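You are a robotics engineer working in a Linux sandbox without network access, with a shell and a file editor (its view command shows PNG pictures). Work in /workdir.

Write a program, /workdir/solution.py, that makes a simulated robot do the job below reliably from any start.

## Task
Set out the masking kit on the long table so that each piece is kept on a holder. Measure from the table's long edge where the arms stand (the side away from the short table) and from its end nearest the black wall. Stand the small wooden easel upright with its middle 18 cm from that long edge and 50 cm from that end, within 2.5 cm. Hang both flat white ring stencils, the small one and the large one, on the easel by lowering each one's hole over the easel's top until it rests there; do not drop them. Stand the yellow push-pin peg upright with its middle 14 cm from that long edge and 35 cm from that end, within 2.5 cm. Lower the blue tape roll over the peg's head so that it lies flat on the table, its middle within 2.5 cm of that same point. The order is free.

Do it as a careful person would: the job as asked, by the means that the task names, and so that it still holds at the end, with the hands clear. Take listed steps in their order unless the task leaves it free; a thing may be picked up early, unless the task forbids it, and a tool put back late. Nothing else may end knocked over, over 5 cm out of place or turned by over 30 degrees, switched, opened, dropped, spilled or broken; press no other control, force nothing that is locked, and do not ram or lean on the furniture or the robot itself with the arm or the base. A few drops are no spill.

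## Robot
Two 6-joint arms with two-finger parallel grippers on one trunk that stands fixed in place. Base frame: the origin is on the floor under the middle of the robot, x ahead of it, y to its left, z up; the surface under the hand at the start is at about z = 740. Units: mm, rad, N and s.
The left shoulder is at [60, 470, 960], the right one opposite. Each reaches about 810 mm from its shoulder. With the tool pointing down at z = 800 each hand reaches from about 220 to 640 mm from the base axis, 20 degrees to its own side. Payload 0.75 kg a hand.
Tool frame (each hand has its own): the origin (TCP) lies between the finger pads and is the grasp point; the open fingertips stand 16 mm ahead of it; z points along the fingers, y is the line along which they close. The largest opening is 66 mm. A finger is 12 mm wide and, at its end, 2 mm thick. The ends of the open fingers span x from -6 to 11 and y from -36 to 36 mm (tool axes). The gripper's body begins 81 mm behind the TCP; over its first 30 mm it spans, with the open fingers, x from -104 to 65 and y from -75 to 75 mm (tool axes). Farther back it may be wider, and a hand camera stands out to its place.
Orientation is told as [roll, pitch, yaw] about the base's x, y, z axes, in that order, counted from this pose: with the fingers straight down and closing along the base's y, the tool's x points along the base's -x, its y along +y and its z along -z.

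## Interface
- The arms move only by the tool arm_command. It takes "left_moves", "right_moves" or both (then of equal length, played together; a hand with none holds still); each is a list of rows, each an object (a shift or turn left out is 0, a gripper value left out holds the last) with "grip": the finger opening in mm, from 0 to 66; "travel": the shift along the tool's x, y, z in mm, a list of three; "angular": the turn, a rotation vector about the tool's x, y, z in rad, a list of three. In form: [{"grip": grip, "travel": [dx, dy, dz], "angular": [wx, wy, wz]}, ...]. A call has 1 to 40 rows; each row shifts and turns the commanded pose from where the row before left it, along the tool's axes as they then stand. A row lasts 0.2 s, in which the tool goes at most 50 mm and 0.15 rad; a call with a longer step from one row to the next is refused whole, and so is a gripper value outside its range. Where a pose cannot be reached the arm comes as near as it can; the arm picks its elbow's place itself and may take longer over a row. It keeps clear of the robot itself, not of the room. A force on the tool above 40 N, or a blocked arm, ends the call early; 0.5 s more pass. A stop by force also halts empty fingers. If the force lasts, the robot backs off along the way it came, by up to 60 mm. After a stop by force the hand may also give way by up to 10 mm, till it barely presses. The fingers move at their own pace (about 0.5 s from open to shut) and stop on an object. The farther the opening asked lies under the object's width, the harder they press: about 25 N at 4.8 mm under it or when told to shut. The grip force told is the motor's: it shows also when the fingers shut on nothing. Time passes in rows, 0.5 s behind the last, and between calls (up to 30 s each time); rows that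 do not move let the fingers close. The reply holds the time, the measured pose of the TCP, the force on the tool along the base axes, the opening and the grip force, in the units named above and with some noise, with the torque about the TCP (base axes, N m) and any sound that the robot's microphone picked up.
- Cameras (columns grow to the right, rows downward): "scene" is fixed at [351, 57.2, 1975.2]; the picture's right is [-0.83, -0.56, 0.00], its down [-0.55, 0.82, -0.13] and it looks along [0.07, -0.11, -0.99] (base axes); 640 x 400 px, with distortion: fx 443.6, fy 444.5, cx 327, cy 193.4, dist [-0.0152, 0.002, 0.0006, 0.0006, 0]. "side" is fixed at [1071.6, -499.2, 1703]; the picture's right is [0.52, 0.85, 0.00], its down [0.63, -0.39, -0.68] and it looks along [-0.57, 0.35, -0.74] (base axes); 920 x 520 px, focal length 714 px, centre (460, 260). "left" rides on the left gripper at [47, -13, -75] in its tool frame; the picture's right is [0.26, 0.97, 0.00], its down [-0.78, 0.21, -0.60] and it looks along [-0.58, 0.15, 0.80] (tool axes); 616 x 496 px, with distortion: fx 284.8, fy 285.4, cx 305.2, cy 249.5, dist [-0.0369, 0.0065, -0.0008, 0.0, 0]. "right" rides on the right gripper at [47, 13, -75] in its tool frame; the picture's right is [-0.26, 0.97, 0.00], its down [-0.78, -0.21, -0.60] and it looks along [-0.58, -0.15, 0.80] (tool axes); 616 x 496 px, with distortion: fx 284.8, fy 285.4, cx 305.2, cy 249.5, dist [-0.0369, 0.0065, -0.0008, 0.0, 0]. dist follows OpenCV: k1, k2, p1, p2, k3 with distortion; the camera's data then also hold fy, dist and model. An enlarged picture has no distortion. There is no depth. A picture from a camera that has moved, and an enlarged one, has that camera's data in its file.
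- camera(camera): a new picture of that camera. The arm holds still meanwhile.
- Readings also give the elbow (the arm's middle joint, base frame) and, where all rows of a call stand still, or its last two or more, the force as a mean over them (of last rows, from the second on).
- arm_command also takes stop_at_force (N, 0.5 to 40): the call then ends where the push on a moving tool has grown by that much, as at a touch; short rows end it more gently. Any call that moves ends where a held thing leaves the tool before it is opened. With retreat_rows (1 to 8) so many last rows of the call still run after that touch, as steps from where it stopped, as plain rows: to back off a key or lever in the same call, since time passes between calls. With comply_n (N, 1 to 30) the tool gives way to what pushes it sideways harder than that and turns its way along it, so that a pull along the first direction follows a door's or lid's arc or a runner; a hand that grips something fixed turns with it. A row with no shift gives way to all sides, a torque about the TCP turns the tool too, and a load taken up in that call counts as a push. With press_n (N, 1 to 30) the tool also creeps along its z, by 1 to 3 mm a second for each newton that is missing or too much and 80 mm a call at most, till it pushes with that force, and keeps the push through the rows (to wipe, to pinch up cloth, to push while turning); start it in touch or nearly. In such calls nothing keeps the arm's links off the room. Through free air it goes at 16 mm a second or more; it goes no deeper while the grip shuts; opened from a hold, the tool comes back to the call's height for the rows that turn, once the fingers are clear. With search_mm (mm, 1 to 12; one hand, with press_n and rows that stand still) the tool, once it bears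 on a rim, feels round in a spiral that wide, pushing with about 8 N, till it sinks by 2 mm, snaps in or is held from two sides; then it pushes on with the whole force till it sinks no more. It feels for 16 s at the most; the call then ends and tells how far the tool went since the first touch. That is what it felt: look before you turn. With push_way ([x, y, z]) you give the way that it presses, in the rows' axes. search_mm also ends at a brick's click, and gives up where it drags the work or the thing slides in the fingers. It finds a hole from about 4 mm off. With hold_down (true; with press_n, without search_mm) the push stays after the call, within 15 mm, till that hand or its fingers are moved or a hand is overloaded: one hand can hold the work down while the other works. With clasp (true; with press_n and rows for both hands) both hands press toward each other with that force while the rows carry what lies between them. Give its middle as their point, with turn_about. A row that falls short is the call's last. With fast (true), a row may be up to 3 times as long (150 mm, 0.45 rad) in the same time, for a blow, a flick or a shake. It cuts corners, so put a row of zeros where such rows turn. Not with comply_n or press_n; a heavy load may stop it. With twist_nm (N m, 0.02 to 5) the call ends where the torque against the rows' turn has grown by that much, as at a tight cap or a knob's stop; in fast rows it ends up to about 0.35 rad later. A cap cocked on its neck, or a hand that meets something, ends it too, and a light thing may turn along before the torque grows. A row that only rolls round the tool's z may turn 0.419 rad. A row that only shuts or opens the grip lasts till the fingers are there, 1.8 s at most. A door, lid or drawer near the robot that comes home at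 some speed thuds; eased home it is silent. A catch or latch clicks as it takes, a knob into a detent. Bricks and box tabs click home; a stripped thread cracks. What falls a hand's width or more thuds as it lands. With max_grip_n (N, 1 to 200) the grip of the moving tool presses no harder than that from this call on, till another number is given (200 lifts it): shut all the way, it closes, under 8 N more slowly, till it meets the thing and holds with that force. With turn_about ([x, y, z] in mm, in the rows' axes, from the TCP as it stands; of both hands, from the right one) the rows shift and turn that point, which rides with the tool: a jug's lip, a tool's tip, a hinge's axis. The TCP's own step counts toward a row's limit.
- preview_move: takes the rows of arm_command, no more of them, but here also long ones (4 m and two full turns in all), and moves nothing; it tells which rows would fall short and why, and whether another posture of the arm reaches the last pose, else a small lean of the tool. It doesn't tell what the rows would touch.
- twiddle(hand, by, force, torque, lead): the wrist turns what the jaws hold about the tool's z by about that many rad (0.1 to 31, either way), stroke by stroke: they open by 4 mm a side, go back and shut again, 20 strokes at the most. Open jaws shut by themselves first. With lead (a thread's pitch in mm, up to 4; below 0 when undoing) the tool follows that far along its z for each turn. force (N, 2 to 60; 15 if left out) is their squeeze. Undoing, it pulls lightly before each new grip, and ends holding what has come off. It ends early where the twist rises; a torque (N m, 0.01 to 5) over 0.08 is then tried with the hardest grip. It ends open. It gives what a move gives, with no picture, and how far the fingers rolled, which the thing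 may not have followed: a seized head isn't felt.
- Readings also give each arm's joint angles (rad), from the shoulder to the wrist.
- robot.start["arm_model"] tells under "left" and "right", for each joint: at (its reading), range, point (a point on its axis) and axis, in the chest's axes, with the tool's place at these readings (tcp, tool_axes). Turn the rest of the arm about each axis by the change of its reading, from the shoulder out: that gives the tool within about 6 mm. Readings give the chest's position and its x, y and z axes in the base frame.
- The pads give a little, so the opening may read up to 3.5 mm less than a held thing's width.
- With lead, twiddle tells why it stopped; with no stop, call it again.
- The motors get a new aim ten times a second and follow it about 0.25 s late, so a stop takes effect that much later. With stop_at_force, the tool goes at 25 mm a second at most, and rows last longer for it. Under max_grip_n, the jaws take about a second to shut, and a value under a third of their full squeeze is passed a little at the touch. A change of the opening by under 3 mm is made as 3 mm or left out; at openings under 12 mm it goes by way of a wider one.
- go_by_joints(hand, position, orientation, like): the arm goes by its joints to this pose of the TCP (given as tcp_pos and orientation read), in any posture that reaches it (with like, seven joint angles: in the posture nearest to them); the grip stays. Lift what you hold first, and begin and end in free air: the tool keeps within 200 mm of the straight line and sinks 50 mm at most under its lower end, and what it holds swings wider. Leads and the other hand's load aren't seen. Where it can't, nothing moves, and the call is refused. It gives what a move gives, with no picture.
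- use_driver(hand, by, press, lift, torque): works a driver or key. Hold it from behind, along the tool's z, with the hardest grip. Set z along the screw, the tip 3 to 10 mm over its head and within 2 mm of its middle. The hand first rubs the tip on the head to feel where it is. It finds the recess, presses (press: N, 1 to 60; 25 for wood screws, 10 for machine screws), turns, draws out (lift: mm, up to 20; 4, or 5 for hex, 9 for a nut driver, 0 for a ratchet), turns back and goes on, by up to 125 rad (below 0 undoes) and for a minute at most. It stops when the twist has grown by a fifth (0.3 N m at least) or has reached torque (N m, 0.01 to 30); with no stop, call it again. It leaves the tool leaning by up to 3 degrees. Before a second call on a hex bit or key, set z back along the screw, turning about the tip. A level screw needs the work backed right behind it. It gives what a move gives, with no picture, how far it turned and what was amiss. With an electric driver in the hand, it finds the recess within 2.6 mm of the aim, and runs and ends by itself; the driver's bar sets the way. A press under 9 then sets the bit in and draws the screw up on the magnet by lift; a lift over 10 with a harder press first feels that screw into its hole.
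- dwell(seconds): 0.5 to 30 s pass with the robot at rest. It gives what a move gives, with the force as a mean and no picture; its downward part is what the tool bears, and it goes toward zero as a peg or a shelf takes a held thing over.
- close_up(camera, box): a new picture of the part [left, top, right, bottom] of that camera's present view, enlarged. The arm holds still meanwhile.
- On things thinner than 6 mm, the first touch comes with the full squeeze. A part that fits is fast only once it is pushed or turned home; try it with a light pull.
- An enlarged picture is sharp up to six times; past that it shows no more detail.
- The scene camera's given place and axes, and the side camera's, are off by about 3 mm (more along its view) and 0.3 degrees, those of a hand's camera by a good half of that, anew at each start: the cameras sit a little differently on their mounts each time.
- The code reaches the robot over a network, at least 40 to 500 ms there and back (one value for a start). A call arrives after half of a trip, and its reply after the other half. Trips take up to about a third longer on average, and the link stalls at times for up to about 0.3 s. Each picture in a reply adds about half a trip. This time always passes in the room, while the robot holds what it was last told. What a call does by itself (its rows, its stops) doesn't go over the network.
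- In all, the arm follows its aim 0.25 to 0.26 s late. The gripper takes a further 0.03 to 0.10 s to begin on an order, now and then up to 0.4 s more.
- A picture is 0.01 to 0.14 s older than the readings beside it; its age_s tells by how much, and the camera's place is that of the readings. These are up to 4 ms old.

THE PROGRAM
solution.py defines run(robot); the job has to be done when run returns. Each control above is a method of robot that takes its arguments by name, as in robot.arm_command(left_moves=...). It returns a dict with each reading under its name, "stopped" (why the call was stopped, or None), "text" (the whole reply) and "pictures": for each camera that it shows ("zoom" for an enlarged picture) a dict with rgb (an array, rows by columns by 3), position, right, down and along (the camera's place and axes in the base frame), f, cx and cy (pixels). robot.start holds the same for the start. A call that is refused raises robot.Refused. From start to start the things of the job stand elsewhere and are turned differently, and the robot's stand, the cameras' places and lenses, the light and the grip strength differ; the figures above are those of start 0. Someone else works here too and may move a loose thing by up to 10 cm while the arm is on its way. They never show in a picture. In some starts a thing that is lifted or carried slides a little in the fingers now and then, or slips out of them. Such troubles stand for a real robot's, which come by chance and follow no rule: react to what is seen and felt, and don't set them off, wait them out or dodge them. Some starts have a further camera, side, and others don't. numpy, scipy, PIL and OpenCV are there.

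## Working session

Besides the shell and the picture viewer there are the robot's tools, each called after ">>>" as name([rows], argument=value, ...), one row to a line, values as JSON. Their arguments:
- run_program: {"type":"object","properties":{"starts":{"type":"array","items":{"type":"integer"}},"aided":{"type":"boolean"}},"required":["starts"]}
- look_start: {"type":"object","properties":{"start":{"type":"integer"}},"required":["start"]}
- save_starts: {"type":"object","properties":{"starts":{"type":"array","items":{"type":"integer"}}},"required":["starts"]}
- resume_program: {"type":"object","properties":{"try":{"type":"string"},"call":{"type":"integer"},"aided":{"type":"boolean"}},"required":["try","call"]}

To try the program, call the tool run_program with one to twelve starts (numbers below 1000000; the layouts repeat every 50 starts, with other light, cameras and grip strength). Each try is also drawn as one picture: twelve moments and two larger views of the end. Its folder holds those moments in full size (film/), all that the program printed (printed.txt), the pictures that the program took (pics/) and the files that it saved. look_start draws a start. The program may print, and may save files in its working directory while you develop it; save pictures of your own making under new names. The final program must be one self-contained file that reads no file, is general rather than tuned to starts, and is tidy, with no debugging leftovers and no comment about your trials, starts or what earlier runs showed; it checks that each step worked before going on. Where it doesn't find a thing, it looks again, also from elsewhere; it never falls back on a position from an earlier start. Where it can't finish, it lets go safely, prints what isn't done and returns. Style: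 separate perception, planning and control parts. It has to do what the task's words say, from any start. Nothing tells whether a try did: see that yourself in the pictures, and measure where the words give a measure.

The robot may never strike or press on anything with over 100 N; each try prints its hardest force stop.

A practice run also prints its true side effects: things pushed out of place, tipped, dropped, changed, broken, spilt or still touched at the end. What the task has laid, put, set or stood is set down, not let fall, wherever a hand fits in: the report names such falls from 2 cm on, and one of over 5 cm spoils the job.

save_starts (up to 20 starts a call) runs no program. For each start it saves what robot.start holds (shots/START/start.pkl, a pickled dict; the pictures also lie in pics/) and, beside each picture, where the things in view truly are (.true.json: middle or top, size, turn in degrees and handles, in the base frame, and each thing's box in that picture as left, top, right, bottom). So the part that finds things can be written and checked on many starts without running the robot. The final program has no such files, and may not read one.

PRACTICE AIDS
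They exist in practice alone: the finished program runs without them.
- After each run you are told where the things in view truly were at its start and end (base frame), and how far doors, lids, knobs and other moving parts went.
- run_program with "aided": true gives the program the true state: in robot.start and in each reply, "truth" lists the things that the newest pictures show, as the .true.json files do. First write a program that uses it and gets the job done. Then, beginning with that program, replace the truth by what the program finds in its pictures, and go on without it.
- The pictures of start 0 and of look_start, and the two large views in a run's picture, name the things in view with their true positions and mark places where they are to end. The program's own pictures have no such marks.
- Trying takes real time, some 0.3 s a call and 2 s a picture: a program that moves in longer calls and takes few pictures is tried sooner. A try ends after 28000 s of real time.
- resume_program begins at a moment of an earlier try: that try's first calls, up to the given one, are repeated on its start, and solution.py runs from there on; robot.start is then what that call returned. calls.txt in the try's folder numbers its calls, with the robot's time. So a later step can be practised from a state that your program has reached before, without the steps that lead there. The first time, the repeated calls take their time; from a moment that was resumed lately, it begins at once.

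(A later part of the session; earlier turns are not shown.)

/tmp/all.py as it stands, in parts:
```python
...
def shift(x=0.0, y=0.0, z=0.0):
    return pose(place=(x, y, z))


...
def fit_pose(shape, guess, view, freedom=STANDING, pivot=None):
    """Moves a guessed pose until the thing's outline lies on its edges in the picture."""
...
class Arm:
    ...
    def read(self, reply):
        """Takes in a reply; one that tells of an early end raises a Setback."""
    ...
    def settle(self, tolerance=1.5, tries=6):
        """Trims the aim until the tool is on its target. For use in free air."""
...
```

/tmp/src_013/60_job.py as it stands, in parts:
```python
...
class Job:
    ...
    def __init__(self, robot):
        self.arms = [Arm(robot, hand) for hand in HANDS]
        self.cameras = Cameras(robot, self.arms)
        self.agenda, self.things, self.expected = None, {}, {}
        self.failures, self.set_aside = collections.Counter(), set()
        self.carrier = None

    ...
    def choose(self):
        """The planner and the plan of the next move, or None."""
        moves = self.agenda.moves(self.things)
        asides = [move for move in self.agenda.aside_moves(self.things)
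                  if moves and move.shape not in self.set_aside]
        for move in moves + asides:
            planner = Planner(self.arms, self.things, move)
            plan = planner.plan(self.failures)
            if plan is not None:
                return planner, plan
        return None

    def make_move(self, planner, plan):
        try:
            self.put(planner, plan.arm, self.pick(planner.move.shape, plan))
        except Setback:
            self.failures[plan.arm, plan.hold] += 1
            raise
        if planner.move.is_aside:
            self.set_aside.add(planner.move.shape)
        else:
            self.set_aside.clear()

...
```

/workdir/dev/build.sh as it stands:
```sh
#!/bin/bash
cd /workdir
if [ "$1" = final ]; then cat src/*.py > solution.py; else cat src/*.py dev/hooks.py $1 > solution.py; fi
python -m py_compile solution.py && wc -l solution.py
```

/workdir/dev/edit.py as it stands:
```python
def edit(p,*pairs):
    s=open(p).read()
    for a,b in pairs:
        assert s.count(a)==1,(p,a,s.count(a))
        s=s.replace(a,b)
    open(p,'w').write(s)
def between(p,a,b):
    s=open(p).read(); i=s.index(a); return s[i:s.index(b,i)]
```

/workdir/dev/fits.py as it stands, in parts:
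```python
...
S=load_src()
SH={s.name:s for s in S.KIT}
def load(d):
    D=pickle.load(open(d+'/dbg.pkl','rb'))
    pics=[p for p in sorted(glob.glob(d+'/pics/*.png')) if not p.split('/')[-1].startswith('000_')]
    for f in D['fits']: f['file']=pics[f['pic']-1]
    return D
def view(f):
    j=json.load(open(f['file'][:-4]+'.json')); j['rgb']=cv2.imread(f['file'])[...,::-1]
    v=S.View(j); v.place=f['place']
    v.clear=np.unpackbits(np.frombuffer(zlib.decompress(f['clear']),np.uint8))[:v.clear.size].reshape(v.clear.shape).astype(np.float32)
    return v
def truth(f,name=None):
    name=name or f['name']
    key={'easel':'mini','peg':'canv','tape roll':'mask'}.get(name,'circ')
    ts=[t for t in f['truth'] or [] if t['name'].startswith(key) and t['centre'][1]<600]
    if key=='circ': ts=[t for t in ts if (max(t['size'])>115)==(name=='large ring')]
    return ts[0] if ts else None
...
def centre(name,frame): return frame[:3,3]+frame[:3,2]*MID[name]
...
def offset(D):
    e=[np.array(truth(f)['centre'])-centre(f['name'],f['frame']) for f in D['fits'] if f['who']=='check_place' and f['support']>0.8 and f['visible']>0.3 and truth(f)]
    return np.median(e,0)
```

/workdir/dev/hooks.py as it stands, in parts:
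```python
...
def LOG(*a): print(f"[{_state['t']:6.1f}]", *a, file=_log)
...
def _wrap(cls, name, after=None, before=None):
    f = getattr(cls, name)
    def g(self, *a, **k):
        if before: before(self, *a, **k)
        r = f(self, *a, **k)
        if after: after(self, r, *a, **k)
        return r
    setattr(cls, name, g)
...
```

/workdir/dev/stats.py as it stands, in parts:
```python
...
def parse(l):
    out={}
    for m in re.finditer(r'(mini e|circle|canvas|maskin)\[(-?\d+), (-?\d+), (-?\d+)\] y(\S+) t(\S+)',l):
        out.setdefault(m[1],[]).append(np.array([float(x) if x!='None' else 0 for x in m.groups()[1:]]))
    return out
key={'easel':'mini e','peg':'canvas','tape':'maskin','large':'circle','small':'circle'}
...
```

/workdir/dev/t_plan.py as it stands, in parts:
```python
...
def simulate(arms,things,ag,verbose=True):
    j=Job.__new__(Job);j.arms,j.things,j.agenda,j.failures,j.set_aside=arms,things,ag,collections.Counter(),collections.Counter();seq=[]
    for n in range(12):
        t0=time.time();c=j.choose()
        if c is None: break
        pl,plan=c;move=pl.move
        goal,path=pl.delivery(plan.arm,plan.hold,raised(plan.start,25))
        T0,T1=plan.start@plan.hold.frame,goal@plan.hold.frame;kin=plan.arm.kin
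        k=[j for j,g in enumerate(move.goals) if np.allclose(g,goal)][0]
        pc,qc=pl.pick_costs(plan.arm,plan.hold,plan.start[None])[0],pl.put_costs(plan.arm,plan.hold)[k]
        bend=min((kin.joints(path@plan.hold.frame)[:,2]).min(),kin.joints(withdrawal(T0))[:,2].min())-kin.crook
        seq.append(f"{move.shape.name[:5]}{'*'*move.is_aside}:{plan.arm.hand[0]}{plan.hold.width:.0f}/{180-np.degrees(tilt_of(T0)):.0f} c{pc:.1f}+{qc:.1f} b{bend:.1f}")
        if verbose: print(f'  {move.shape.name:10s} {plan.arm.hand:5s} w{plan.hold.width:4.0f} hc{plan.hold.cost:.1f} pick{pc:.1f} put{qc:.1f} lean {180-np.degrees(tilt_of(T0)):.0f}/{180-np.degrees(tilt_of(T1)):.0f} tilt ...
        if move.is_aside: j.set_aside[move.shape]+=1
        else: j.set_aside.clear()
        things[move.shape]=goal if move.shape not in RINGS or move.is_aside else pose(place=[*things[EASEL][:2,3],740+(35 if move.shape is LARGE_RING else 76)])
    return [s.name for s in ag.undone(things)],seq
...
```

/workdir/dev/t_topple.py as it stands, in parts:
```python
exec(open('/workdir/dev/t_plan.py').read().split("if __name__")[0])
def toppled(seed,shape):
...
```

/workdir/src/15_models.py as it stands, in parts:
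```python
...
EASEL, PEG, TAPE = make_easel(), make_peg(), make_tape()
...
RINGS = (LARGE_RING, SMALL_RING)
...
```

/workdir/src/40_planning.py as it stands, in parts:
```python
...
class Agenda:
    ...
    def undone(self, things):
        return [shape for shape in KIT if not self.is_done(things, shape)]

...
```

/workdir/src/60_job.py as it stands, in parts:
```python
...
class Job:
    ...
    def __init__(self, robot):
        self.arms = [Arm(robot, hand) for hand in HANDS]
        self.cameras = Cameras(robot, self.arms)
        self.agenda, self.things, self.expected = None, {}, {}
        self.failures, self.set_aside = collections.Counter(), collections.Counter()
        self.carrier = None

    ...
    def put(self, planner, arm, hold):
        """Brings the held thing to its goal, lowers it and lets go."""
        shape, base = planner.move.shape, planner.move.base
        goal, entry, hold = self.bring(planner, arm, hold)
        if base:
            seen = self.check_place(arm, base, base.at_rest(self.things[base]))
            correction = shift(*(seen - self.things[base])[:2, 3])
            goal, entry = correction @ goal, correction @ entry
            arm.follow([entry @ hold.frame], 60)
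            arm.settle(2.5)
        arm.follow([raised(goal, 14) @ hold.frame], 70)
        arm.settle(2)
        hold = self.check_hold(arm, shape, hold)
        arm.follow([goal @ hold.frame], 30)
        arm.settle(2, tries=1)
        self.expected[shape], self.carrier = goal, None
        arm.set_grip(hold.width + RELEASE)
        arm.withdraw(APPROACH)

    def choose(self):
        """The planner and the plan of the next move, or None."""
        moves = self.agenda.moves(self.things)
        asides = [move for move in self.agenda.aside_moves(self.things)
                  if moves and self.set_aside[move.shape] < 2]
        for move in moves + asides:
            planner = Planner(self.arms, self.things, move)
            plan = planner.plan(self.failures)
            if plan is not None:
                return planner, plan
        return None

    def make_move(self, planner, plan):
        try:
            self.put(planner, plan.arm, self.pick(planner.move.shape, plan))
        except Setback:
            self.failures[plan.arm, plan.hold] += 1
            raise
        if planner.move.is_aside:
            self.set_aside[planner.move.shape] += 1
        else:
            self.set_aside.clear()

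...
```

```bash
cd /workdir; grep -h "\*.*\*" /tmp/p.txt /tmp/e.txt; cat dev/t_hold1.py; cat > dev/t_held.py <<'E'
from fits import *
np.set_printoptions(suppress=True,precision=2,linewidth=220)
name=sys.argv[1]; rows=[]
for d in sorted(sum((glob.glob('/workdir/runs/'+a+'*') for a in sys.argv[2:]),[])):
    D=load(d); o=offset(D); F=D['fits']
    for f,g in zip(F,F[1:]):
        if f['name']!=name or f['who']!='check_hold' or not truth(f): continue
        v=view(f); r=S.fit_pose(SH[name],f['guess'],v,S.GRIPPED,f['pivot']); t=np.array(truth(f)['centre'])-o
        rows.append([np.linalg.norm(t-centre(name,x)) for x in (f['guess'],f['frame'],r.frame)]+[f['support'],r.support,f['visible'],r.visible])
print(len(rows)); print(np.percentile(rows,[0,5,50,95,100],axis=0))
E
cd dev; python t_held.py peg 011 012
```

```text
32 FAIL 2 peg rest1 [458.  -8.] top67 peg*:r22/42 c2.6+8.8 b1.1 | peg*:r22/42 c0.8+8.8 b1.1 7s
from fits import *
np.set_printoptions(suppress=True,precision=0,linewidth=220)
E={}
for d in sorted(glob.glob('/workdir/runs/010*')):
    D=load(d); o=offset(D)
    for c in carries(D):
        tool=lambda f:f['pivot']@S.shift(-3,0,-8)
        h=S.inverse(c[0]['guess'])@tool(c[0]); s='';bad=False
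        for f in c:
            t=truth(f); v=view(f); g=tool(f)@S.inverse(h); R=tool(f)[:3,:3]; sh=SH[f['name']]
            a=S.fit_pose(sh,g,v,S.GRIPPED,S.pose(g[:3,:3],f['pivot'][:3,3])); b=S.fit_pose(sh,g,v,S.SLIDING,f['pivot'])
            r=a if a.support>0.8 or b.support<=a.support+0.2 else b
            if r.support>0.6 and r.visible>0.1: h=S.inverse(r.frame)@tool(f)
            fr=tool(f)@S.inverse(h)
            ee=(np.array(t['centre'])-o-centre(f['name'],fr))@R; dt=t['tilt']-np.degrees(S.tilt_of(fr))
            E.setdefault(f['name'],[]).append([*ee,dt])
            bad|= r is b or abs(ee).max()>4.5 or abs(dt)>2 or a.support<0.6
            s+=f" #{f['n']} {ee[0]:3.0f}{ee[1]:3.0f}{ee[2]:3.0f} t{dt:3.0f} {a.support:.2f} {b.support:.2f} v{a.visible:.2f}|"
        if bad: print(d[-8:],c[0]['name'][:5].ljust(5),s)
np.set_printoptions(precision=1)
for k,v in E.items(): print(k,np.mean(v,0),np.std(v,0))
96
[[0.35 0.31 0.4  0.71 0.67 0.24 0.21]
 [0.8  0.75 0.72 0.77 0.74 0.24 0.27]
 [1.92 1.96 2.   1.   1.   0.5  0.52]
 [3.64 3.66 4.01 1.   1.   0.62 0.61]
 [4.48 4.45 4.46 1.   1.   0.64 0.62]]
```

```bash
cd /workdir; python - <<'E'
exec(open('dev/edit.py').read())
edit('src/60_job.py',("collections.Counter(), collections.Counter()","collections.Counter(), set()"),
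("self.set_aside[move.shape] < 2]","move.shape not in self.set_aside]"),
("self.set_aside[planner.move.shape] += 1","self.set_aside.add(planner.move.shape)"))
edit('dev/t_plan.py',("collections.Counter(),collections.Counter()","collections.Counter(),set()"),("j.set_aside[move.shape]+=1","j.set_aside.add(move.shape)"))
E
for d in 011_start22 011_start24 012_start0 012_start113 011_start14 012_start268; do echo == $d; grep -A400 "PLAN large" runs/$d/log.txt | sed '/PUT large/q' | grep -v "watch\|picture" | tail -15 | sed 's/ canvas.*//' | sed 's/F \[/F[/' | cut -c1-150; done
```

```text
== 011_start22
[ 202.9]   left follow at [443.7 152.3  43.5] err [ 0.2  2.4 -0.1] 0.2deg gap 16.8 gf 30.1 F[0.5, -0.4, 4.7] bend 1.48
[ 202.9]     truth mini e[457, 94, 810] y-29.0 t0 circle[310, 161, 742] y180.0 t0 circle[455, 97, 796] y-134.0 t27
[ 203.8]   left settle at [444.3 149.8  43.9] err [ 0.8 -0.1  0.2] 0.2deg gap 16.8 gf 29.5 F[-12.0, 7.8, 4.6] bend 1.48
[ 203.8]     truth mini e[457, 94, 810] y-29.0 t0 circle[310, 161, 742] y180.0 t0 circle[456, 97, 796] y-134.0 t27
[ 203.8]   fit#104 large ring sup 0.50 vis 0.27 [457.4  95.3  49.4] yaw 105 tilt 24.1 d [0.2 0.2 0. ] rot [ 0. -0. -0.] check_hold
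[ 203.8]   fit#105 large ring sup 0.92 vis 0.25 [453.1  91.7  44.6] yaw 101 tilt 28.8 d [-4.1 -3.4 -4.7] rot [20.  -2.5 -0. ] slide
[ 203.8]     truth mini e[460, 93, 811] y-27.0 t1 circle[310, 161, 742] y180.0 t0 circle[458, 98, 795] y-129.0 t32
[ 212.8]     truth mini e[460, 94, 811] y-27.0 t1 circle[310, 161, 742] y180.0 t0 circle[457, 99, 795] y-129.0 t32
[ 214.2]   left follow at [441.9 149.8  38.4] err [ 2.  -1.8  5.7] 1.0deg gap 16.5 gf 30.2 F[12.2, -7.1, -6.4] bend 1.72
[ 214.2]     truth mini e[452, 104, 814] y-26.0 t12 circle[310, 161, 742] y180.0 t0 circle[455, 101, 789] y-132.0 t32
[ 215.3]   left settle at [440.  151.9  32.8] err [0.1 0.2 0.1] 0.3deg gap 16.8 gf 30.3 F[1.0, 0.9, 5.7] bend 1.72
[ 215.3]     truth mini e[460, 98, 810] y-19.0 t0 circle[310, 161, 742] y180.0 t0 circle[459, 98, 775] y-132.0 t10
[ 217.2]   left set_grip at [440.  151.2  32.8] err [ 0.1 -0.4  0. ] 0.5deg gap 28.6 gf 0.0 F[1.1, -0.7, -2.6] bend 1.72
[ 223.4]   left withdraw at [426.4 172.  259.2] err [-1.2  3.4 -3.1] 0.9deg gap 28.6 gf 0.1 F[2.3, -1.3, -7.3] bend 1.87
[ 223.4] PUT large ring [456.   95.2  35.2] yaw 105 tilt 24.0
== 011_start24
[ 304.4]     truth mini e[457, 35, 810] y-149.0 t0 circle[310, 111, 742] y180.0 t0 circle[454, 31, 919] y114.0 t16
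[ 306.7]   left follow at [422.1 -23.1 176. ] err [-0.3 -1.1 -3.7] 0.3deg gap 16.6 gf 32.6 F[-11.4, 23.2, -2.5] bend 0.78
[ 306.7]     truth mini e[457, 35, 810] y-149.0 t0 circle[310, 111, 742] y180.0 t0 circle[455, 33, 922] y113.0 t16
[ 307.9]   left settle at [422.2 -22.1 178.4] err [-0.2 -0.  -1.3] 0.4deg gap 16.6 gf 33.5 F[11.7, -25.9, -0.9] bend 0.78
[ 307.9]     truth mini e[457, 35, 810] y-149.0 t0 circle[310, 111, 742] y180.0 t0 circle[454, 35, 793] y114.0 t16
[ 311.7]   left follow at [422.2 -20.7  50.1] err [-0.2  1.3 -0.7] 0.3deg gap 16.6 gf 33.2 F[0.9, -4.4, 5.4] bend 0.91
[ 311.7]   left settle at [422.2 -20.7  50.1] err [-0.2  1.3 -0.7] 0.3deg gap 16.6 gf 33.2 F[0.9, -4.4, 5.4] bend 0.91
[ 311.7]   fit#115 large ring sup 0.97 vis 0.31 [448.9  29.2  51.1] yaw -120 tilt 16.2 d [-0.3 -0.2  0. ] rot [ 0. -0.  0.] check_hold
[ 311.7]     truth mini e[452, 24, 814] y-152.0 t14 circle[310, 111, 742] y180.0 t0 circle[455, 35, 782] y114.0 t17
[ 314.1]   left follow at [423.1 -20.5  37.9] err [0.5 1.3 1.1] 0.2deg gap 16.6 gf 33.2 F[1.0, -2.5, 7.3] bend 0.92
[ 314.1]   left settle at [423.1 -20.5  37.9] err [0.5 1.3 1.1] 0.2deg gap 16.6 gf 33.2 F[1.0, -2.5, 7.3] bend 0.92
[ 314.1]     truth mini e[462, 36, 810] y-151.0 t0 circle[310, 111, 742] y180.0 t0 circle[461, 37, 775] y114.0 t9
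[ 315.1]   left set_grip at [422.8 -20.1  35.3] err [ 0.2  1.7 -1.4] 0.2deg gap 28.5 gf 0.0 F[-0.4, -2.4, 4.0] bend 0.92
[ 320.3]   left withdraw at [389.5 -26.2 243.9] err [-0.9  1.2 -2.2] 0.7deg gap 28.5 gf 0.1 F[6.2, -12.6, -4.4] bend 1.05
[ 320.3] PUT large ring [448.   28.6  37.9] yaw -120 tilt 16.0
== 012_start0
[ 214.8]     truth mini e[406, 39, 810] y120.0 t0 circle[260, 111, 742] y180.0 t0 circle[403, 43, 792] y75.0 t23
[ 218.9]   left follow at [355.   41.4  43. ] err [-2.6  1.7 -2.4] 0.7deg gap 16.8 gf 24.8 F[-0.1, -0.8, 5.7] bend 1.45
[ 218.9]     truth mini e[406, 39, 810] y120.0 t0 circle[260, 111, 742] y180.0 t0 circle[406, 42, 795] y75.0 t24
[ 219.7]   left settle at [358.6  39.7  45.5] err [1.  0.1 0.1] 0.4deg gap 16.8 gf 24.7 F[-5.6, 12.0, 3.6] bend 1.44
[ 219.7]     truth mini e[406, 39, 810] y120.0 t0 circle[260, 111, 742] y180.0 t0 circle[406, 42, 796] y75.0 t24
[ 219.7]   fit#102 large ring sup 0.88 vis 0.42 [413.7  31.8  54.5] yaw 165 tilt 24.5 d [-0.4  0.1  0. ] rot [-0. -0.  0.] check_hold
[ 219.7]     truth mini e[407, 39, 810] y120.0 t0 circle[260, 111, 742] y180.0 t0 circle[407, 39, 785] y75.0 t24
[ 222.0]   left follow at [359.4  37.2  34.6] err [ 1.4 -2.3  3.3] 0.3deg gap 16.8 gf 24.9 F[-6.0, 10.4, 7.2] bend 1.43
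[ 222.0]     truth mini e[402, 44, 813] y120.0 t9 circle[260, 111, 742] y180.0 t0 circle[405, 42, 782] y75.0 t25
[ 222.9]   left settle at [358.   40.1  31.4] err [0.  0.6 0.1] 0.4deg gap 16.8 gf 24.8 F[1.2, -4.1, 6.2] bend 1.45
[ 222.9]     truth mini e[408, 39, 810] y120.0 t0 circle[260, 111, 742] y180.0 t0 circle[409, 39, 776] y75.0 t10
[ 224.0]   left set_grip at [357.6  42.2  28.9] err [-0.4  2.7 -2.4] 0.6deg gap 28.8 gf 0.3 F[-0.4, 1.5, 5.1] bend 1.45
[ 224.0]     truth mini e[405, 40, 810] y119.0 t0 circle[260, 111, 742] y180.0 t0 circle[406, 41, 775] y74.0 t9
[ 229.2]   left withdraw at [334.1  40.5 260.1] err [-2.7  2.1 -2.7] 0.4deg gap 28.8 gf 0.0 F[2.7, -6.4, -4.4] bend 1.54
[ 229.2] PUT large ring [412.8  31.   40. ] yaw 165 tilt 24.0
== 012_start113
[ 298.0]   left follow at [475.6  82.8  47.2] err [-1.2 -0.1  1.8] 0.3deg gap 16.8 gf 22.0 F[3.4, -2.3, 5.0] bend 1.04
[ 298.0]     truth mini e[455, 41, 810] y-60.0 t0 circle[310, 111, 742] y180.0 t0 circle[453, 42, 798] y-124.0 t25
[ 299.2]     truth mini e[455, 41, 810] y-60.0 t0 circle[310, 111, 742] y180.0 t0 circle[454, 43, 797] y-124.0 t25
[ 300.4]   left settle at [477.2  82.2  45.9] err [ 0.4 -0.7  0.5] 0.4deg gap 16.8 gf 21.9 F[-11.0, 6.8, 2.7] bend 1.03
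[ 300.4]     truth mini e[455, 41, 810] y-60.0 t0 circle[310, 111, 742] y180.0 t0 circle[454, 44, 797] y-124.0 t24
[ 300.4]   fit#113 large ring sup 1.00 vis 0.17 [455.1  32.   54.6] yaw 75 tilt 24.0 d [-0.8 -0.2  0.1] rot [ 0. -0. -0.] check_hold
[ 300.4]     truth mini e[455, 41, 810] y-60.0 t0 circle[310, 111, 742] y180.0 t0 circle[457, 43, 785] y-124.0 t25
[ 303.0]   left follow at [479.9  81.5  33.2] err [ 2.3 -1.6  1.9] 0.6deg gap 16.8 gf 22.0 F[-5.1, 2.8, 4.5] bend 1.02
[ 303.0]     truth mini e[451, 50, 813] y-59.0 t9 circle[310, 111, 742] y180.0 t0 circle[452, 46, 780] y-124.0 t25
[ 304.1]   left settle at [475.3  84.5  28.8] err [-2.4  1.4 -2.6] 0.6deg gap 16.8 gf 22.1 F[4.3, -3.9, 5.0] bend 1.04
[ 304.1]     truth mini e[453, 39, 810] y-56.0 t0 circle[310, 111, 742] y180.0 t0 circle[454, 39, 776] y-121.0 t13
[ 305.9]   left set_grip at [475.1  84.6  28.8] err [-2.6  1.5 -2.5] 0.7deg gap 28.8 gf 0.1 F[0.0, -1.2, 0.4] bend 1.04
[ 305.9]     truth mini e[454, 43, 810] y-55.0 t0 circle[310, 111, 742] y180.0 t0 circle[454, 43, 776] y-121.0 t12
[ 311.1]   left withdraw at [493.  109.6 253.5] err [-0.9  4.3 -4. ] 1.0deg gap 28.8 gf 0.0 F[15.8, -9.7, 0.0] bend 1.07
[ 311.1] PUT large ring [455.6  32.2  40.3] yaw 75 tilt 24.0
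== 011_start14
[ 229.3]     truth mini e[455, 35, 810] y-60.0 t0 circle[310, 111, 742] y180.0 t0 circle[455, 42, 793] y-124.0 t24
[ 233.1]   left follow at [471.3  81.5  42.3] err [-0.7  2.6 -0.4] 0.3deg gap 16.6 gf 33.1 F[5.2, -2.1, 4.9] bend 1.02
[ 233.1]     truth mini e[455, 36, 810] y-59.0 t0 circle[310, 111, 742] y180.0 t0 circle[457, 39, 793] y-124.0 t24
[ 234.0]   left settle at [473.5  78.5  42. ] err [ 1.5 -0.3 -0.7] 0.3deg gap 16.6 gf 33.1 F[-20.8, 12.5, 3.7] bend 1.00
[ 234.0]   fit#107 large ring sup 0.75 vis 0.21 [454.4  26.9  50.1] yaw 75 tilt 24.2 d [ 0.7  0.6 -0. ] rot [ 0.  0. -0.] check_hold
[ 234.0]   fit#108 large ring sup 0.70 vis 0.28 [454.8  25.2  44. ] yaw 74 tilt 21.0 d [ 1.2 -1.  -6. ] rot [ 1.2 -3.1 -0. ] slide
[ 234.0]     truth mini e[456, 36, 810] y-59.0 t1 circle[310, 111, 742] y180.0 t0 circle[457, 38, 783] y-124.0 t25
[ 236.2]   left follow at [473.2  77.7  31. ] err [ 2.  -0.6  2.3] 0.5deg gap 16.6 gf 32.7 F[-14.4, 10.2, 7.0] bend 1.00
[ 236.2]     truth mini e[454, 43, 813] y-58.0 t9 circle[310, 111, 742] y180.0 t0 circle[455, 39, 781] y-124.0 t25
[ 237.0]   left settle at [471.3  78.3  29.1] err [-0.   0.   0.4] 0.3deg gap 16.6 gf 33.1 F[21.4, -13.7, -6.3] bend 1.01
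[ 237.0]     truth mini e[455, 34, 810] y-57.0 t0 circle[310, 111, 742] y180.0 t0 circle[455, 33, 775] y-122.0 t10
[ 237.8]   left set_grip at [469.3  78.8  26.7] err [-2.   0.6 -2. ] 0.5deg gap 28.5 gf 0.0 F[20.8, -14.0, -7.9] bend 1.02
[ 237.8]     truth mini e[455, 36, 810] y-56.0 t0 circle[310, 111, 742] y180.0 t0 circle[455, 35, 775] y-121.0 t10
[ 242.4]   left withdraw at [484.5 101.6 252.4] err [-3.   1.4 -5. ] 1.1deg gap 28.5 gf 0.1 F[3.9, -2.2, -6.0] bend 1.07
[ 242.4] PUT large ring [452.2  26.4  35.9] yaw 75 tilt 24.0
== 012_start268
[ 248.2]   left settle at [342.5  79.6 180.1] err [-0.8  1.5 -1.1] 0.4deg gap 16.8 gf 28.3 F[-4.7, 10.5, -0.2] bend 1.31
[ 248.2]     truth mini e[405, 98, 810] y150.0 t0 circle[260, 161, 742] y180.0 t0 circle[399, 102, 794] y105.0 t23
[ 252.4]   left follow at [340.   82.2  44.2] err [-3.3  4.  -1.6] 0.6deg gap 16.8 gf 29.3 F[2.4, -2.4, 5.5] bend 1.44
[ 252.4]     truth mini e[405, 98, 810] y150.0 t0 circle[260, 161, 742] y180.0 t0 circle[402, 97, 795] y105.0 t24
[ 253.5]   left settle at [343.   77.3  44.5] err [-0.4 -0.9 -1.3] 0.1deg gap 16.8 gf 28.9 F[-6.9, 14.4, 2.5] bend 1.42
[ 253.5]   fit#104 large ring sup 0.89 vis 0.39 [396.   92.   52.5] yaw -165 tilt 24.0 d [-0.6  0.1 -0. ] rot [-0.  0.  0.] check_hold
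[ 253.5]     truth mini e[406, 98, 810] y149.0 t0 circle[260, 161, 742] y180.0 t0 circle[403, 96, 784] y105.0 t24
[ 256.1]   left follow at [344.   76.2  33.1] err [ 0.1 -1.9  1.2] 0.2deg gap 16.8 gf 29.2 F[-7.7, 11.7, 6.6] bend 1.41
[ 256.1]     truth mini e[398, 99, 813] y147.0 t8 circle[260, 161, 742] y180.0 t0 circle[402, 97, 781] y105.0 t25
[ 257.1]   left settle at [343.1  77.3  30.2] err [-0.8 -0.8 -1.7] 0.4deg gap 16.8 gf 28.6 F[2.0, -5.0, 4.9] bend 1.42
[ 257.1]     truth mini e[407, 97, 810] y146.0 t0 circle[260, 161, 742] y180.0 t0 circle[408, 97, 775] y106.0 t11
[ 258.8]   left set_grip at [342.4  78.1  29.7] err [-1.5  0.  -2.2] 0.4deg gap 28.8 gf 0.1 F[-0.6, -0.9, 0.0] bend 1.43
[ 258.8]     truth mini e[407, 97, 810] y146.0 t0 circle[260, 161, 742] y180.0 t0 circle[408, 97, 775] y105.0 t11
[ 264.1]   left withdraw at [320.4  60.7 254.9] err [-1.2  3.2 -1.7] 0.2deg gap 28.8 gf 0.0 F[7.0, -13.1, 0.0] bend 1.45
[ 264.1] PUT large ring [397.4  92.7  39.8] yaw -165 tilt 24.0
```

```bash
cd /workdir; python - <<'E'
import glob,re,numpy as np,collections
exec(open('dev/stats.py').read().split('for d in')[0])
R=collections.defaultdict(list)
for d in sorted(glob.glob('runs/01[1-4]_*')):
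    L=open(d+'/log.txt').read().split('\n'); cur={}; hist=[]
    for l in L:
        if ' truth ' in l: cur={**cur,**parse(l)}
        hist.append(cur)
    for i,l in enumerate(L):
        if ' PUT ' in l:
            name=l.split('PUT ')[1].split()[0]
            j=max(k for k in range(i) if ' follow at' in L[k]); j2=max(k for k in range(i) if ' settle at' in L[k])
            goal=np.array([float(x) for x in re.search(r'\[([^\]]*)\] yaw',l)[1].split()])+[0,0,740]
            f=lambda k:min(hist[k][key[name]],key=lambda t:np.linalg.norm(t[:3]-goal))
            err=[float(x) for x in re.search(r'err \[([^\]]*)\]',L[j])[1].split()]
            R[name].append([f(j)[2]-f(i)[2],f(j2)[2]-f(i)[2],hist[j]['mini e'][0][4],hist[j2]['mini e'][0][4],np.hypot(*err[:2]),err[2]])
np.set_printoptions(precision=1,suppress=True,linewidth=200)
for k,v in R.items(): print(k,len(v)); print(np.percentile(v,[10,50,90,100],axis=0).T[:, :].round(1).tolist())
E
```

```text
easel 36
[[0.0, 1.0, 4.0, 6.0], [0.0, 0.0, 2.5, 5.0], [0.0, 0.0, 1.0, 100.0], [0.0, 0.0, 1.0, 100.0], [0.6, 1.4, 2.7, 4.0], [-0.6, 0.8, 3.3, 12.2]]
peg 35
[[0.0, 1.0, 2.0, 7.0], [0.0, 0.0, 2.0, 3.0], [0.0, 0.0, 0.0, 100.0], [0.0, 0.0, 0.0, 100.0], [1.1, 2.1, 3.1, 5.3], [-0.6, 0.1, 3.1, 6.4]]
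tape 35
[[0.0, 0.0, 3.0, 3.0], [0.0, 0.0, 1.0, 3.0], [0.0, 0.0, 0.0, 100.0], [0.0, 0.0, 0.0, 100.0], [0.7, 1.3, 3.2, 4.5], [0.2, 0.9, 2.7, 3.5]]
large 37
[[2.6, 7.0, 10.0, 20.0], [2.6, 6.0, 9.0, 14.0], [0.0, 0.0, 6.8, 100.0], [0.0, 3.0, 10.2, 100.0], [0.9, 1.8, 2.9, 3.8], [0.4, 1.9, 3.7, 7.2]]
small 37
[[0.6, 4.0, 6.0, 7.0], [0.0, 4.0, 5.0, 6.0], [0.0, 0.0, 0.0, 100.0], [0.0, 0.0, 0.0, 100.0], [0.4, 1.2, 2.2, 2.6], [-0.0, 1.0, 3.3, 4.2]]
```

```bash
cd /workdir; python - <<'E'
exec(open('dev/edit.py').read())
edit('src/60_job.py',('''        arm.settle(2, tries=1)
''','''        if base is not EASEL:   # a seated ring would tip the easel if the hand still shifted
            arm.settle(2, tries=1)
'''))
E
cat > dev/shifted.py <<'E'


# ---- fault injection: the marks are first taken to lie elsewhere (development only) ----
import os, random
_rng = random.Random(os.getpid() + int(time.time()))
_sh = {'true': None, 'left': _rng.choice([0, 0, 1])}
def _shift_marks(j, r):
    _sh['true'] = dict(j.agenda.marks)
    for group in ((EASEL,) + RINGS, (PEG, TAPE)):
        a = _rng.uniform(-1.3, 1.3)
        for s in group: j.agenda.marks[s] = shift(45 * np.cos(a), 45 * np.sin(a)) @ j.agenda.marks[s]
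def _restore(j, r):
    if _sh['true'] and len(j.agenda.undone(j.things)) <= _sh['left']:
        j.agenda.marks, _sh['true'] = _sh['true'], None; LOG('INJECT true marks')
_wrap(Job, 'learn_table', _shift_marks); _wrap(Job, 'survey', _restore)
E
dev/build.sh dev/shifted.py
```

```text
1684 solution.py
```

>>> run_program(starts=[51,56,57,61,64,66], aided=true)

```text
start 51: the program ran to its end; ended at 1939 s after 1148 calls; force stops 0; side effects: none; picture: runs/015_start51/film.png
truly, at the start (base frame, mm): mini easel middle [606.0, 125.0, 810.0], turned -159.0 degrees; long table far end top [705.0, 5.0, 740.0], turned -90.0 degrees; circle stencil middle [360.0, 111.0, 742.0], turned 180.0 degrees; circle stencil middle [365.0, 260.0, 742.0], turned 180.0 degrees; canvas riser middle [552.0, -265.0, 755.0], turned -111.0 degrees; masking tape roll middle [412.0, -369.0, 752.0], turned -47.0 degrees
truly, at the end (base frame, mm): mini easel middle [510.0, 32.0, 810.0], turned -150.0 degrees; long table far end top [705.0, 5.0, 740.0], turned -90.0 degrees; circle stencil middle [507.0, 40.0, 817.0], turned -135.0 degrees; circle stencil middle [510.0, 34.0, 775.0], turned 96.0 degrees; canvas riser middle [465.0, -111.0, 755.0], turned -97.0 degrees; masking tape roll middle [489.0, -235.0, 752.0], turned -55.0 degrees
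Setback: the easel is no longer where it was.
Setback: the easel is no longer where it was.
Setback: the easel is no longer where it was.
Setback: the easel is no longer where it was.
Setback: the easel is no longer where it was.
Setback: the easel is no longer where it was.
Setback: the small ring is no longer where it was.
Setback: the easel is no longer where it was.
Setback: the easel is no longer where it was.
Setback: the easel is no longer where it was.
Setback: the easel is no longer where it was.
Setback: the easel is no longer where it was.
Not done: easel, tape roll, large ring, small ring

start 56: the program ran to its end; ended at 426 s after 392 calls; force stops 0; side effects: none; picture: runs/015_start56/film.png
truly, at the start (base frame, mm): mini easel middle [657.0, 91.0, 810.0], turned -39.0 degrees; long table far end top [605.0, -45.0, 740.0], turned -90.0 degrees; circle stencil middle [260.0, 61.0, 742.0], turned 180.0 degrees; circle stencil middle [265.0, 210.0, 742.0], turned 180.0 degrees; canvas riser middle [564.0, -184.0, 755.0], turned 69.0 degrees; masking tape roll middle [428.0, -304.0, 752.0], turned -98.0 degrees; paint cup middle [560.0, 800.0, 783.0], turned -25.0 degrees; paint cup middle [560.0, 900.0, 783.0], turned 75.0 degrees; canvas riser middle [620.0, 721.0, 755.0], turned 180.0 degrees; paint cup middle [650.0, 890.0, 783.0], turned 113.0 degrees; canvas riser middle [680.0, 724.0, 755.0], turned 180.0 degrees; canvas riser middle [740.0, 721.0, 755.0], turned 180.0 degrees; paint cup middle [740.0, 910.0, 783.0], turned -165.0 degrees; canvas riser middle [800.0, 725.0, 755.0], turned 180.0 degrees
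truly, at the end (base frame, mm): mini easel middle [411.0, -12.0, 810.0], turned -31.0 degrees; long table far end top [605.0, -45.0, 740.0], turned -90.0 degrees; circle stencil middle [407.0, -18.0, 819.0], turned 150.0 degrees; circle stencil middle [410.0, -12.0, 774.0], turned -107.0 degrees; canvas riser middle [366.0, -160.0, 755.0], turned 81.0 degrees; masking tape roll middle [369.0, -163.0, 752.0], turned -120.0 degrees; paint cup middle [560.0, 800.0, 783.0], turned -25.0 degrees
Done.

start 57: the program ran to its end; ended at 559 s after 455 calls; force stops 0; side effects: none; picture: runs/015_start57/film.png
truly, at the start (base frame, mm): mini easel middle [585.0, -28.0, 810.0], turned 54.0 degrees; long table far end top [705.0, 5.0, 740.0], turned -90.0 degrees; circle stencil middle [360.0, 111.0, 742.0], turned 180.0 degrees; circle stencil middle [365.0, 260.0, 742.0], turned 180.0 degrees; canvas riser middle [542.0, -142.0, 755.0], turned -72.0 degrees; masking tape roll middle [401.0, -268.0, 752.0], turned 108.0 degrees
truly, at the end (base frame, mm): mini easel middle [505.0, 39.0, 810.0], turned 0.0 degrees; long table far end top [705.0, 5.0, 740.0], turned -90.0 degrees; circle stencil middle [504.0, 34.0, 818.0], turned 166.0 degrees; circle stencil middle [506.0, 38.0, 775.0], turned 9.0 degrees; canvas riser middle [466.0, -109.0, 755.0], turned -47.0 degrees; masking tape roll middle [465.0, -112.0, 752.0], turned 104.0 degrees
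Setback: the tape roll is no longer where it was.
Done.

start 61: the program ran to its end; ended at 619 s after 450 calls; force stops 0; side effects: none; picture: runs/015_start61/film.png
truly, at the start (base frame, mm): mini easel middle [631.0, 189.0, 810.0], turned 49.0 degrees; long table far end top [705.0, 55.0, 740.0], turned -90.0 degrees; circle stencil middle [360.0, 161.0, 742.0], turned 180.0 degrees; circle stencil middle [365.0, 310.0, 742.0], turned 180.0 degrees; canvas riser middle [687.0, -192.0, 755.0], turned -130.0 degrees; masking tape roll middle [512.0, -340.0, 752.0], turned 92.0 degrees
truly, at the end (base frame, mm): mini easel middle [507.0, 87.0, 810.0], turned 15.0 degrees; long table far end top [705.0, 55.0, 740.0], turned -90.0 degrees; circle stencil middle [506.0, 85.0, 817.0], turned 162.0 degrees; circle stencil middle [507.0, 86.0, 775.0], turned 99.0 degrees; canvas riser middle [467.0, -61.0, 755.0], turned -82.0 degrees; masking tape roll middle [467.0, -64.0, 752.0], turned 42.0 degrees
Setback: the peg is no longer where it was.
Setback: the peg is no longer where it was.
Done.

start 64: the program ran to its end; ended at 2154 s after 1117 calls; force stops 0; side effects: none; picture: runs/015_start64/film.png
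truly, at the start (base frame, mm): mini easel middle [497.0, -78.0, 810.0], turned -73.0 degrees; long table far end top [655.0, 5.0, 740.0], turned -90.0 degrees; circle stencil middle [310.0, 111.0, 742.0], turned 180.0 degrees; circle stencil middle [315.0, 260.0, 742.0], turned 180.0 degrees; canvas riser middle [650.0, -350.0, 755.0], turned 114.0 degrees; masking tape roll middle [478.0, -350.0, 752.0], turned 93.0 degrees
truly, at the end (base frame, mm): mini easel middle [456.0, 43.0, 810.0], turned -31.0 degrees; long table far end top [655.0, 5.0, 740.0], turned -90.0 degrees; circle stencil middle [453.0, 39.0, 818.0], turned -119.0 degrees; circle stencil middle [457.0, 43.0, 776.0], turned -95.0 degrees; canvas riser middle [445.0, -75.0, 755.0], turned 153.0 degrees; masking tape roll middle [511.0, -202.0, 752.0], turned 111.0 degrees
Setback: the peg is no longer where it was.
Setback: the large ring is no longer where it was.
Setback: the large ring is no longer where it was.
Setback: the large ring is no longer where it was.
Setback: the large ring is no longer where it was.
Setback: the large ring is no longer where it was.
Setback: the large ring is no longer where it was.
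Setback: the large ring is no longer where it was.
Setback: the large ring is no longer where it was.
Setback: the large ring is no longer where it was.
Setback: the large ring is no longer where it was.
Setback: the large ring is no longer where it was.
Setback: the small ring is no longer where it was.
Not done: peg, tape roll, small ring

start 66: the program ran to its end; ended at 1839 s after 1077 calls; force stops 0; side effects: none; picture: runs/015_start66/film.png
truly, at the start (base frame, mm): mini easel middle [623.0, 221.0, 810.0], turned 75.0 degrees; long table far end top [655.0, 55.0, 740.0], turned -90.0 degrees; circle stencil middle [310.0, 161.0, 742.0], turned 180.0 degrees; circle stencil middle [315.0, 310.0, 742.0], turned 180.0 degrees; canvas riser middle [494.0, -144.0, 755.0], turned 28.0 degrees; masking tape roll middle [456.0, -271.0, 752.0], turned 76.0 degrees; paint cup middle [610.0, 900.0, 783.0], turned -25.0 degrees
truly, at the end (base frame, mm): mini easel middle [450.0, 92.0, 810.0], turned 74.0 degrees; long table far end top [655.0, 55.0, 740.0], turned -90.0 degrees; circle stencil middle [453.0, 92.0, 818.0], turned -143.0 degrees; circle stencil middle [452.0, 92.0, 775.0], turned -167.0 degrees; canvas riser middle [417.0, -62.0, 755.0], turned 42.0 degrees; masking tape roll middle [480.0, -222.0, 752.0], turned 63.0 degrees
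Setback: the easel is no longer where it was.
Setback: the large ring is no longer where it was.
Setback: the large ring is no longer where it was.
Setback: the easel is no longer where it was.
Setback: the easel is no longer where it was.
Setback: the small ring is no longer where it was.
Setback: the fingers missed the small ring.
Setback: the large ring is no longer where it was.
Setback: the large ring is no longer where it was.
Setback: the large ring is no longer where it was.
Setback: the large ring is no longer where it was.
Setback: the large ring is no longer where it was.
Not done: tape roll
```

```bash
cd /workdir; for d in runs/015_start51 runs/015_start64 runs/015_start66; do echo == $d; grep "INJECT\|SETBACK\|PLAN\|END" $d/log.txt | cut -c1-130 | head -24; done
```

```text
== runs/015_start51
[  38.8] PLAN easel  ('left', 6.6, 0.5, 'lean 35', '[612.1 126.8  -0.1] yaw -159 tilt 0.3')
[  94.7] PLAN peg  ('right', 22, 0.3, 'lean 20', '[ 559.  -262.    -0.1] yaw 165 tilt 0.1')
[ 139.5] PLAN tape roll  ('right', 13.0, 0.0, 'lean 0', '[ 420.2 -365.8   -0.7] yaw -120 tilt 0.4')
[ 189.9] PLAN large ring  ('left', 20.0, 2.0, 'lean 30', '[371.4 259.9  -0.8] yaw -30 tilt 0.5')
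[ 246.3] PLAN small ring  ('left', 20.0, 0.0, 'lean 0', '[367.  112.   -0.4] yaw 75 tilt 0.2')
[ 298.6] INJECT true marks
[ 298.6] PLAN easel  ('left', 6.6, 1.5, 'lean 36', '[554.4  61.3  -0. ] yaw -166 tilt 0.1')
[ 403.9] PLAN peg  None
[ 403.9] PLAN tape roll aside ('right', 13.0, 0.0, 'lean 0', '[ 511.8 -127.1   -0.7] yaw -120 tilt 0.2')
[ 536.0] PLAN peg  ('right', 22, 0.3, 'lean 20', '[ 514.7 -123.2   -0. ] yaw 0 tilt 0.1')
[ 666.4] PLAN easel  ('left', 6.6, 0.2, 'lean 50', '[536.9 140.   30.1] yaw 53 tilt 98.8')
[ 700.2] SETBACK the easel is no longer where it was
[ 770.8] PLAN easel  ('left', 6.6, 0.2, 'lean 50', '[536.8 139.3  30.1] yaw 53 tilt 98.8')
[ 804.5] SETBACK the easel is no longer where it was
[ 876.2] PLAN easel  ('left', 6.6, 1.2, 'lean 50', '[535.9 141.   30.1] yaw 53 tilt 98.8')
[ 909.9] SETBACK the easel is no longer where it was
[ 982.8] PLAN easel  ('left', 6.6, 1.2, 'lean 50', '[536.5 139.3  30. ] yaw 53 tilt 98.8')
[1020.9] SETBACK the easel is no longer where it was
[1091.7] PLAN easel  ('left', 6.6, 0.2, 'lean 50', '[536.9 139.9  30.1] yaw 53 tilt 98.8')
[1125.7] SETBACK the easel is no longer where it was
[1196.9] PLAN easel  ('left', 6.6, 0.2, 'lean 50', '[536.5 139.8  30.1] yaw 53 tilt 98.8')
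[1230.4] SETBACK the easel is no longer where it was
[1302.1] PLAN easel  ('left', 6.6, 1.2, 'lean 50', '[587.2 292.7  30.1] yaw 91 tilt 98.8')
[1336.7] SETBACK the small ring is no longer where it was
== runs/015_start64
[  46.2] PLAN easel  ('left', 6.6, 0.2, 'lean 50', '[489.8 -78.2   0.1] yaw -73 tilt 0.1')
[ 111.3] PLAN peg  ('right', 22, 0.3, 'lean 20', '[ 643.2 -350.4    0. ] yaw 165 tilt 0.1')
[ 124.3] SETBACK the peg is no longer where it was
[ 132.5] PLAN peg  ('right', 22, 0.3, 'lean 20', '[ 596.7 -325.1    0.1] yaw -30 tilt 0.0')
[ 190.7] PLAN tape roll  ('right', 13.0, 0.0, 'lean 0', '[ 470.9 -350.3   -0.4] yaw 165 tilt 0.0')
[ 244.8] PLAN large ring  ('left', 20.0, 0.0, 'lean 0', '[307.8 259.7  -0.2] yaw 30 tilt 0.1')
[ 308.6] PLAN small ring  ('left', 20.0, 0.0, 'lean 0', '[302.9 111.   -0.1] yaw 60 tilt 0.0')
[ 368.7] INJECT true marks
[ 368.7] PLAN easel  ('left', 6.6, 0.2, 'lean 50', '[487.   69.9   0. ] yaw -44 tilt 0.1')
[ 501.5] PLAN peg  None
[ 501.5] PLAN large ring  ('right', 20.0, 2.0, 'lean 30', '[ 435.7 -490.     0. ] yaw 45 tilt 0.0')
[ 540.9] SETBACK the large ring is no longer where it was
[ 630.5] PLAN peg  None
[ 630.5] PLAN large ring  ('right', 20.0, 2.0, 'lean 30', '[ 435.6 -489.7    0. ] yaw 45 tilt 0.0')
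[ 664.9] SETBACK the large ring is no longer where it was
[ 754.3] PLAN peg  None
[ 754.3] PLAN large ring  ('right', 20.0, 2.0, 'lean 30', '[ 436.3 -489.9    0. ] yaw 45 tilt 0.0')
[ 788.7] SETBACK the large ring is no longer where it was
[ 875.8] PLAN peg  None
[ 875.8] PLAN large ring  ('right', 20.0, 2.0, 'lean 30', '[ 436.  -489.1   -0. ] yaw 45 tilt 0.0')
[ 910.3] SETBACK the large ring is no longer where it was
[1000.7] PLAN peg  None
[1000.7] PLAN large ring  ('right', 20.0, 2.0, 'lean 30', '[ 435.6 -490.2    0. ] yaw 45 tilt 0.0')
[1035.1] SETBACK the large ring is no longer where it was
== runs/015_start66
[  38.7] PLAN easel  ('left', 6.6, 1.2, 'lean 51', '[621.2 218.    0.1] yaw 75 tilt 0.2')
[  61.0] SETBACK the easel is no longer where it was
[  69.5] PLAN easel  ('left', 6.6, 0.5, 'lean 35', '[595.8 172.7   0.1] yaw 73 tilt 0.2')
[ 114.9] PLAN peg  ('right', 22, 0.3, 'lean 20', '[ 489.9 -148.7    0. ] yaw -15 tilt 0.0')
[ 159.8] PLAN tape roll  ('right', 13.0, 0.0, 'lean 0', '[ 451.  -277.     0.3] yaw -120 tilt 0.3')
[ 206.7] PLAN large ring  ('left', 20.0, 2.0, 'lean 30', '[312.1 307.9   0.3] yaw 120 tilt 0.3')
[ 263.8] PLAN small ring  ('left', 20.0, 0.0, 'lean 0', '[306.3 158.7   0.3] yaw 75 tilt 0.3')
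[ 317.7] INJECT true marks
[ 317.7] PLAN easel  ('left', 6.6, 0.5, 'lean 35', '[474.  135.7  -0. ] yaw 85 tilt 0.1')
[ 433.5] PLAN peg  None
[ 433.5] PLAN large ring  ('left', 20.0, 2.0, 'lean 30', '[444.3 132.   -0. ] yaw 150 tilt 0.1')
[ 467.8] SETBACK the large ring is no longer where it was
[ 548.6] PLAN easel  ('left', 6.6, 2.0, 'lean 65', '[497.6 195.2  30.1] yaw 78 tilt 98.8')
[ 582.6] SETBACK the large ring is no longer where it was
[ 665.2] PLAN easel  ('left', 6.6, 0.2, 'lean 50', '[497.2 191.9  30.1] yaw 78 tilt 98.8')
[ 699.0] SETBACK the easel is no longer where it was
[ 781.5] PLAN easel  ('left', 6.6, 0.2, 'lean 50', '[476.9 104.7  -0. ] yaw -131 tilt 0.0')
[ 815.6] SETBACK the easel is no longer where it was
[ 894.2] PLAN peg  None
[ 894.2] PLAN small ring  ('right', 20.0, 2.0, 'lean 30', '[583.4 -83.9  -0. ] yaw 150 tilt 0.0')
[ 932.1] SETBACK the small ring is no longer where it was
[1013.7] PLAN peg  None
[1013.7] PLAN small ring  ('right', 20.0, 2.0, 'lean 30', '[584.6 -83.8  -0. ] yaw 150 tilt 0.1')
[1064.8] SETBACK the fingers missed the small ring
```

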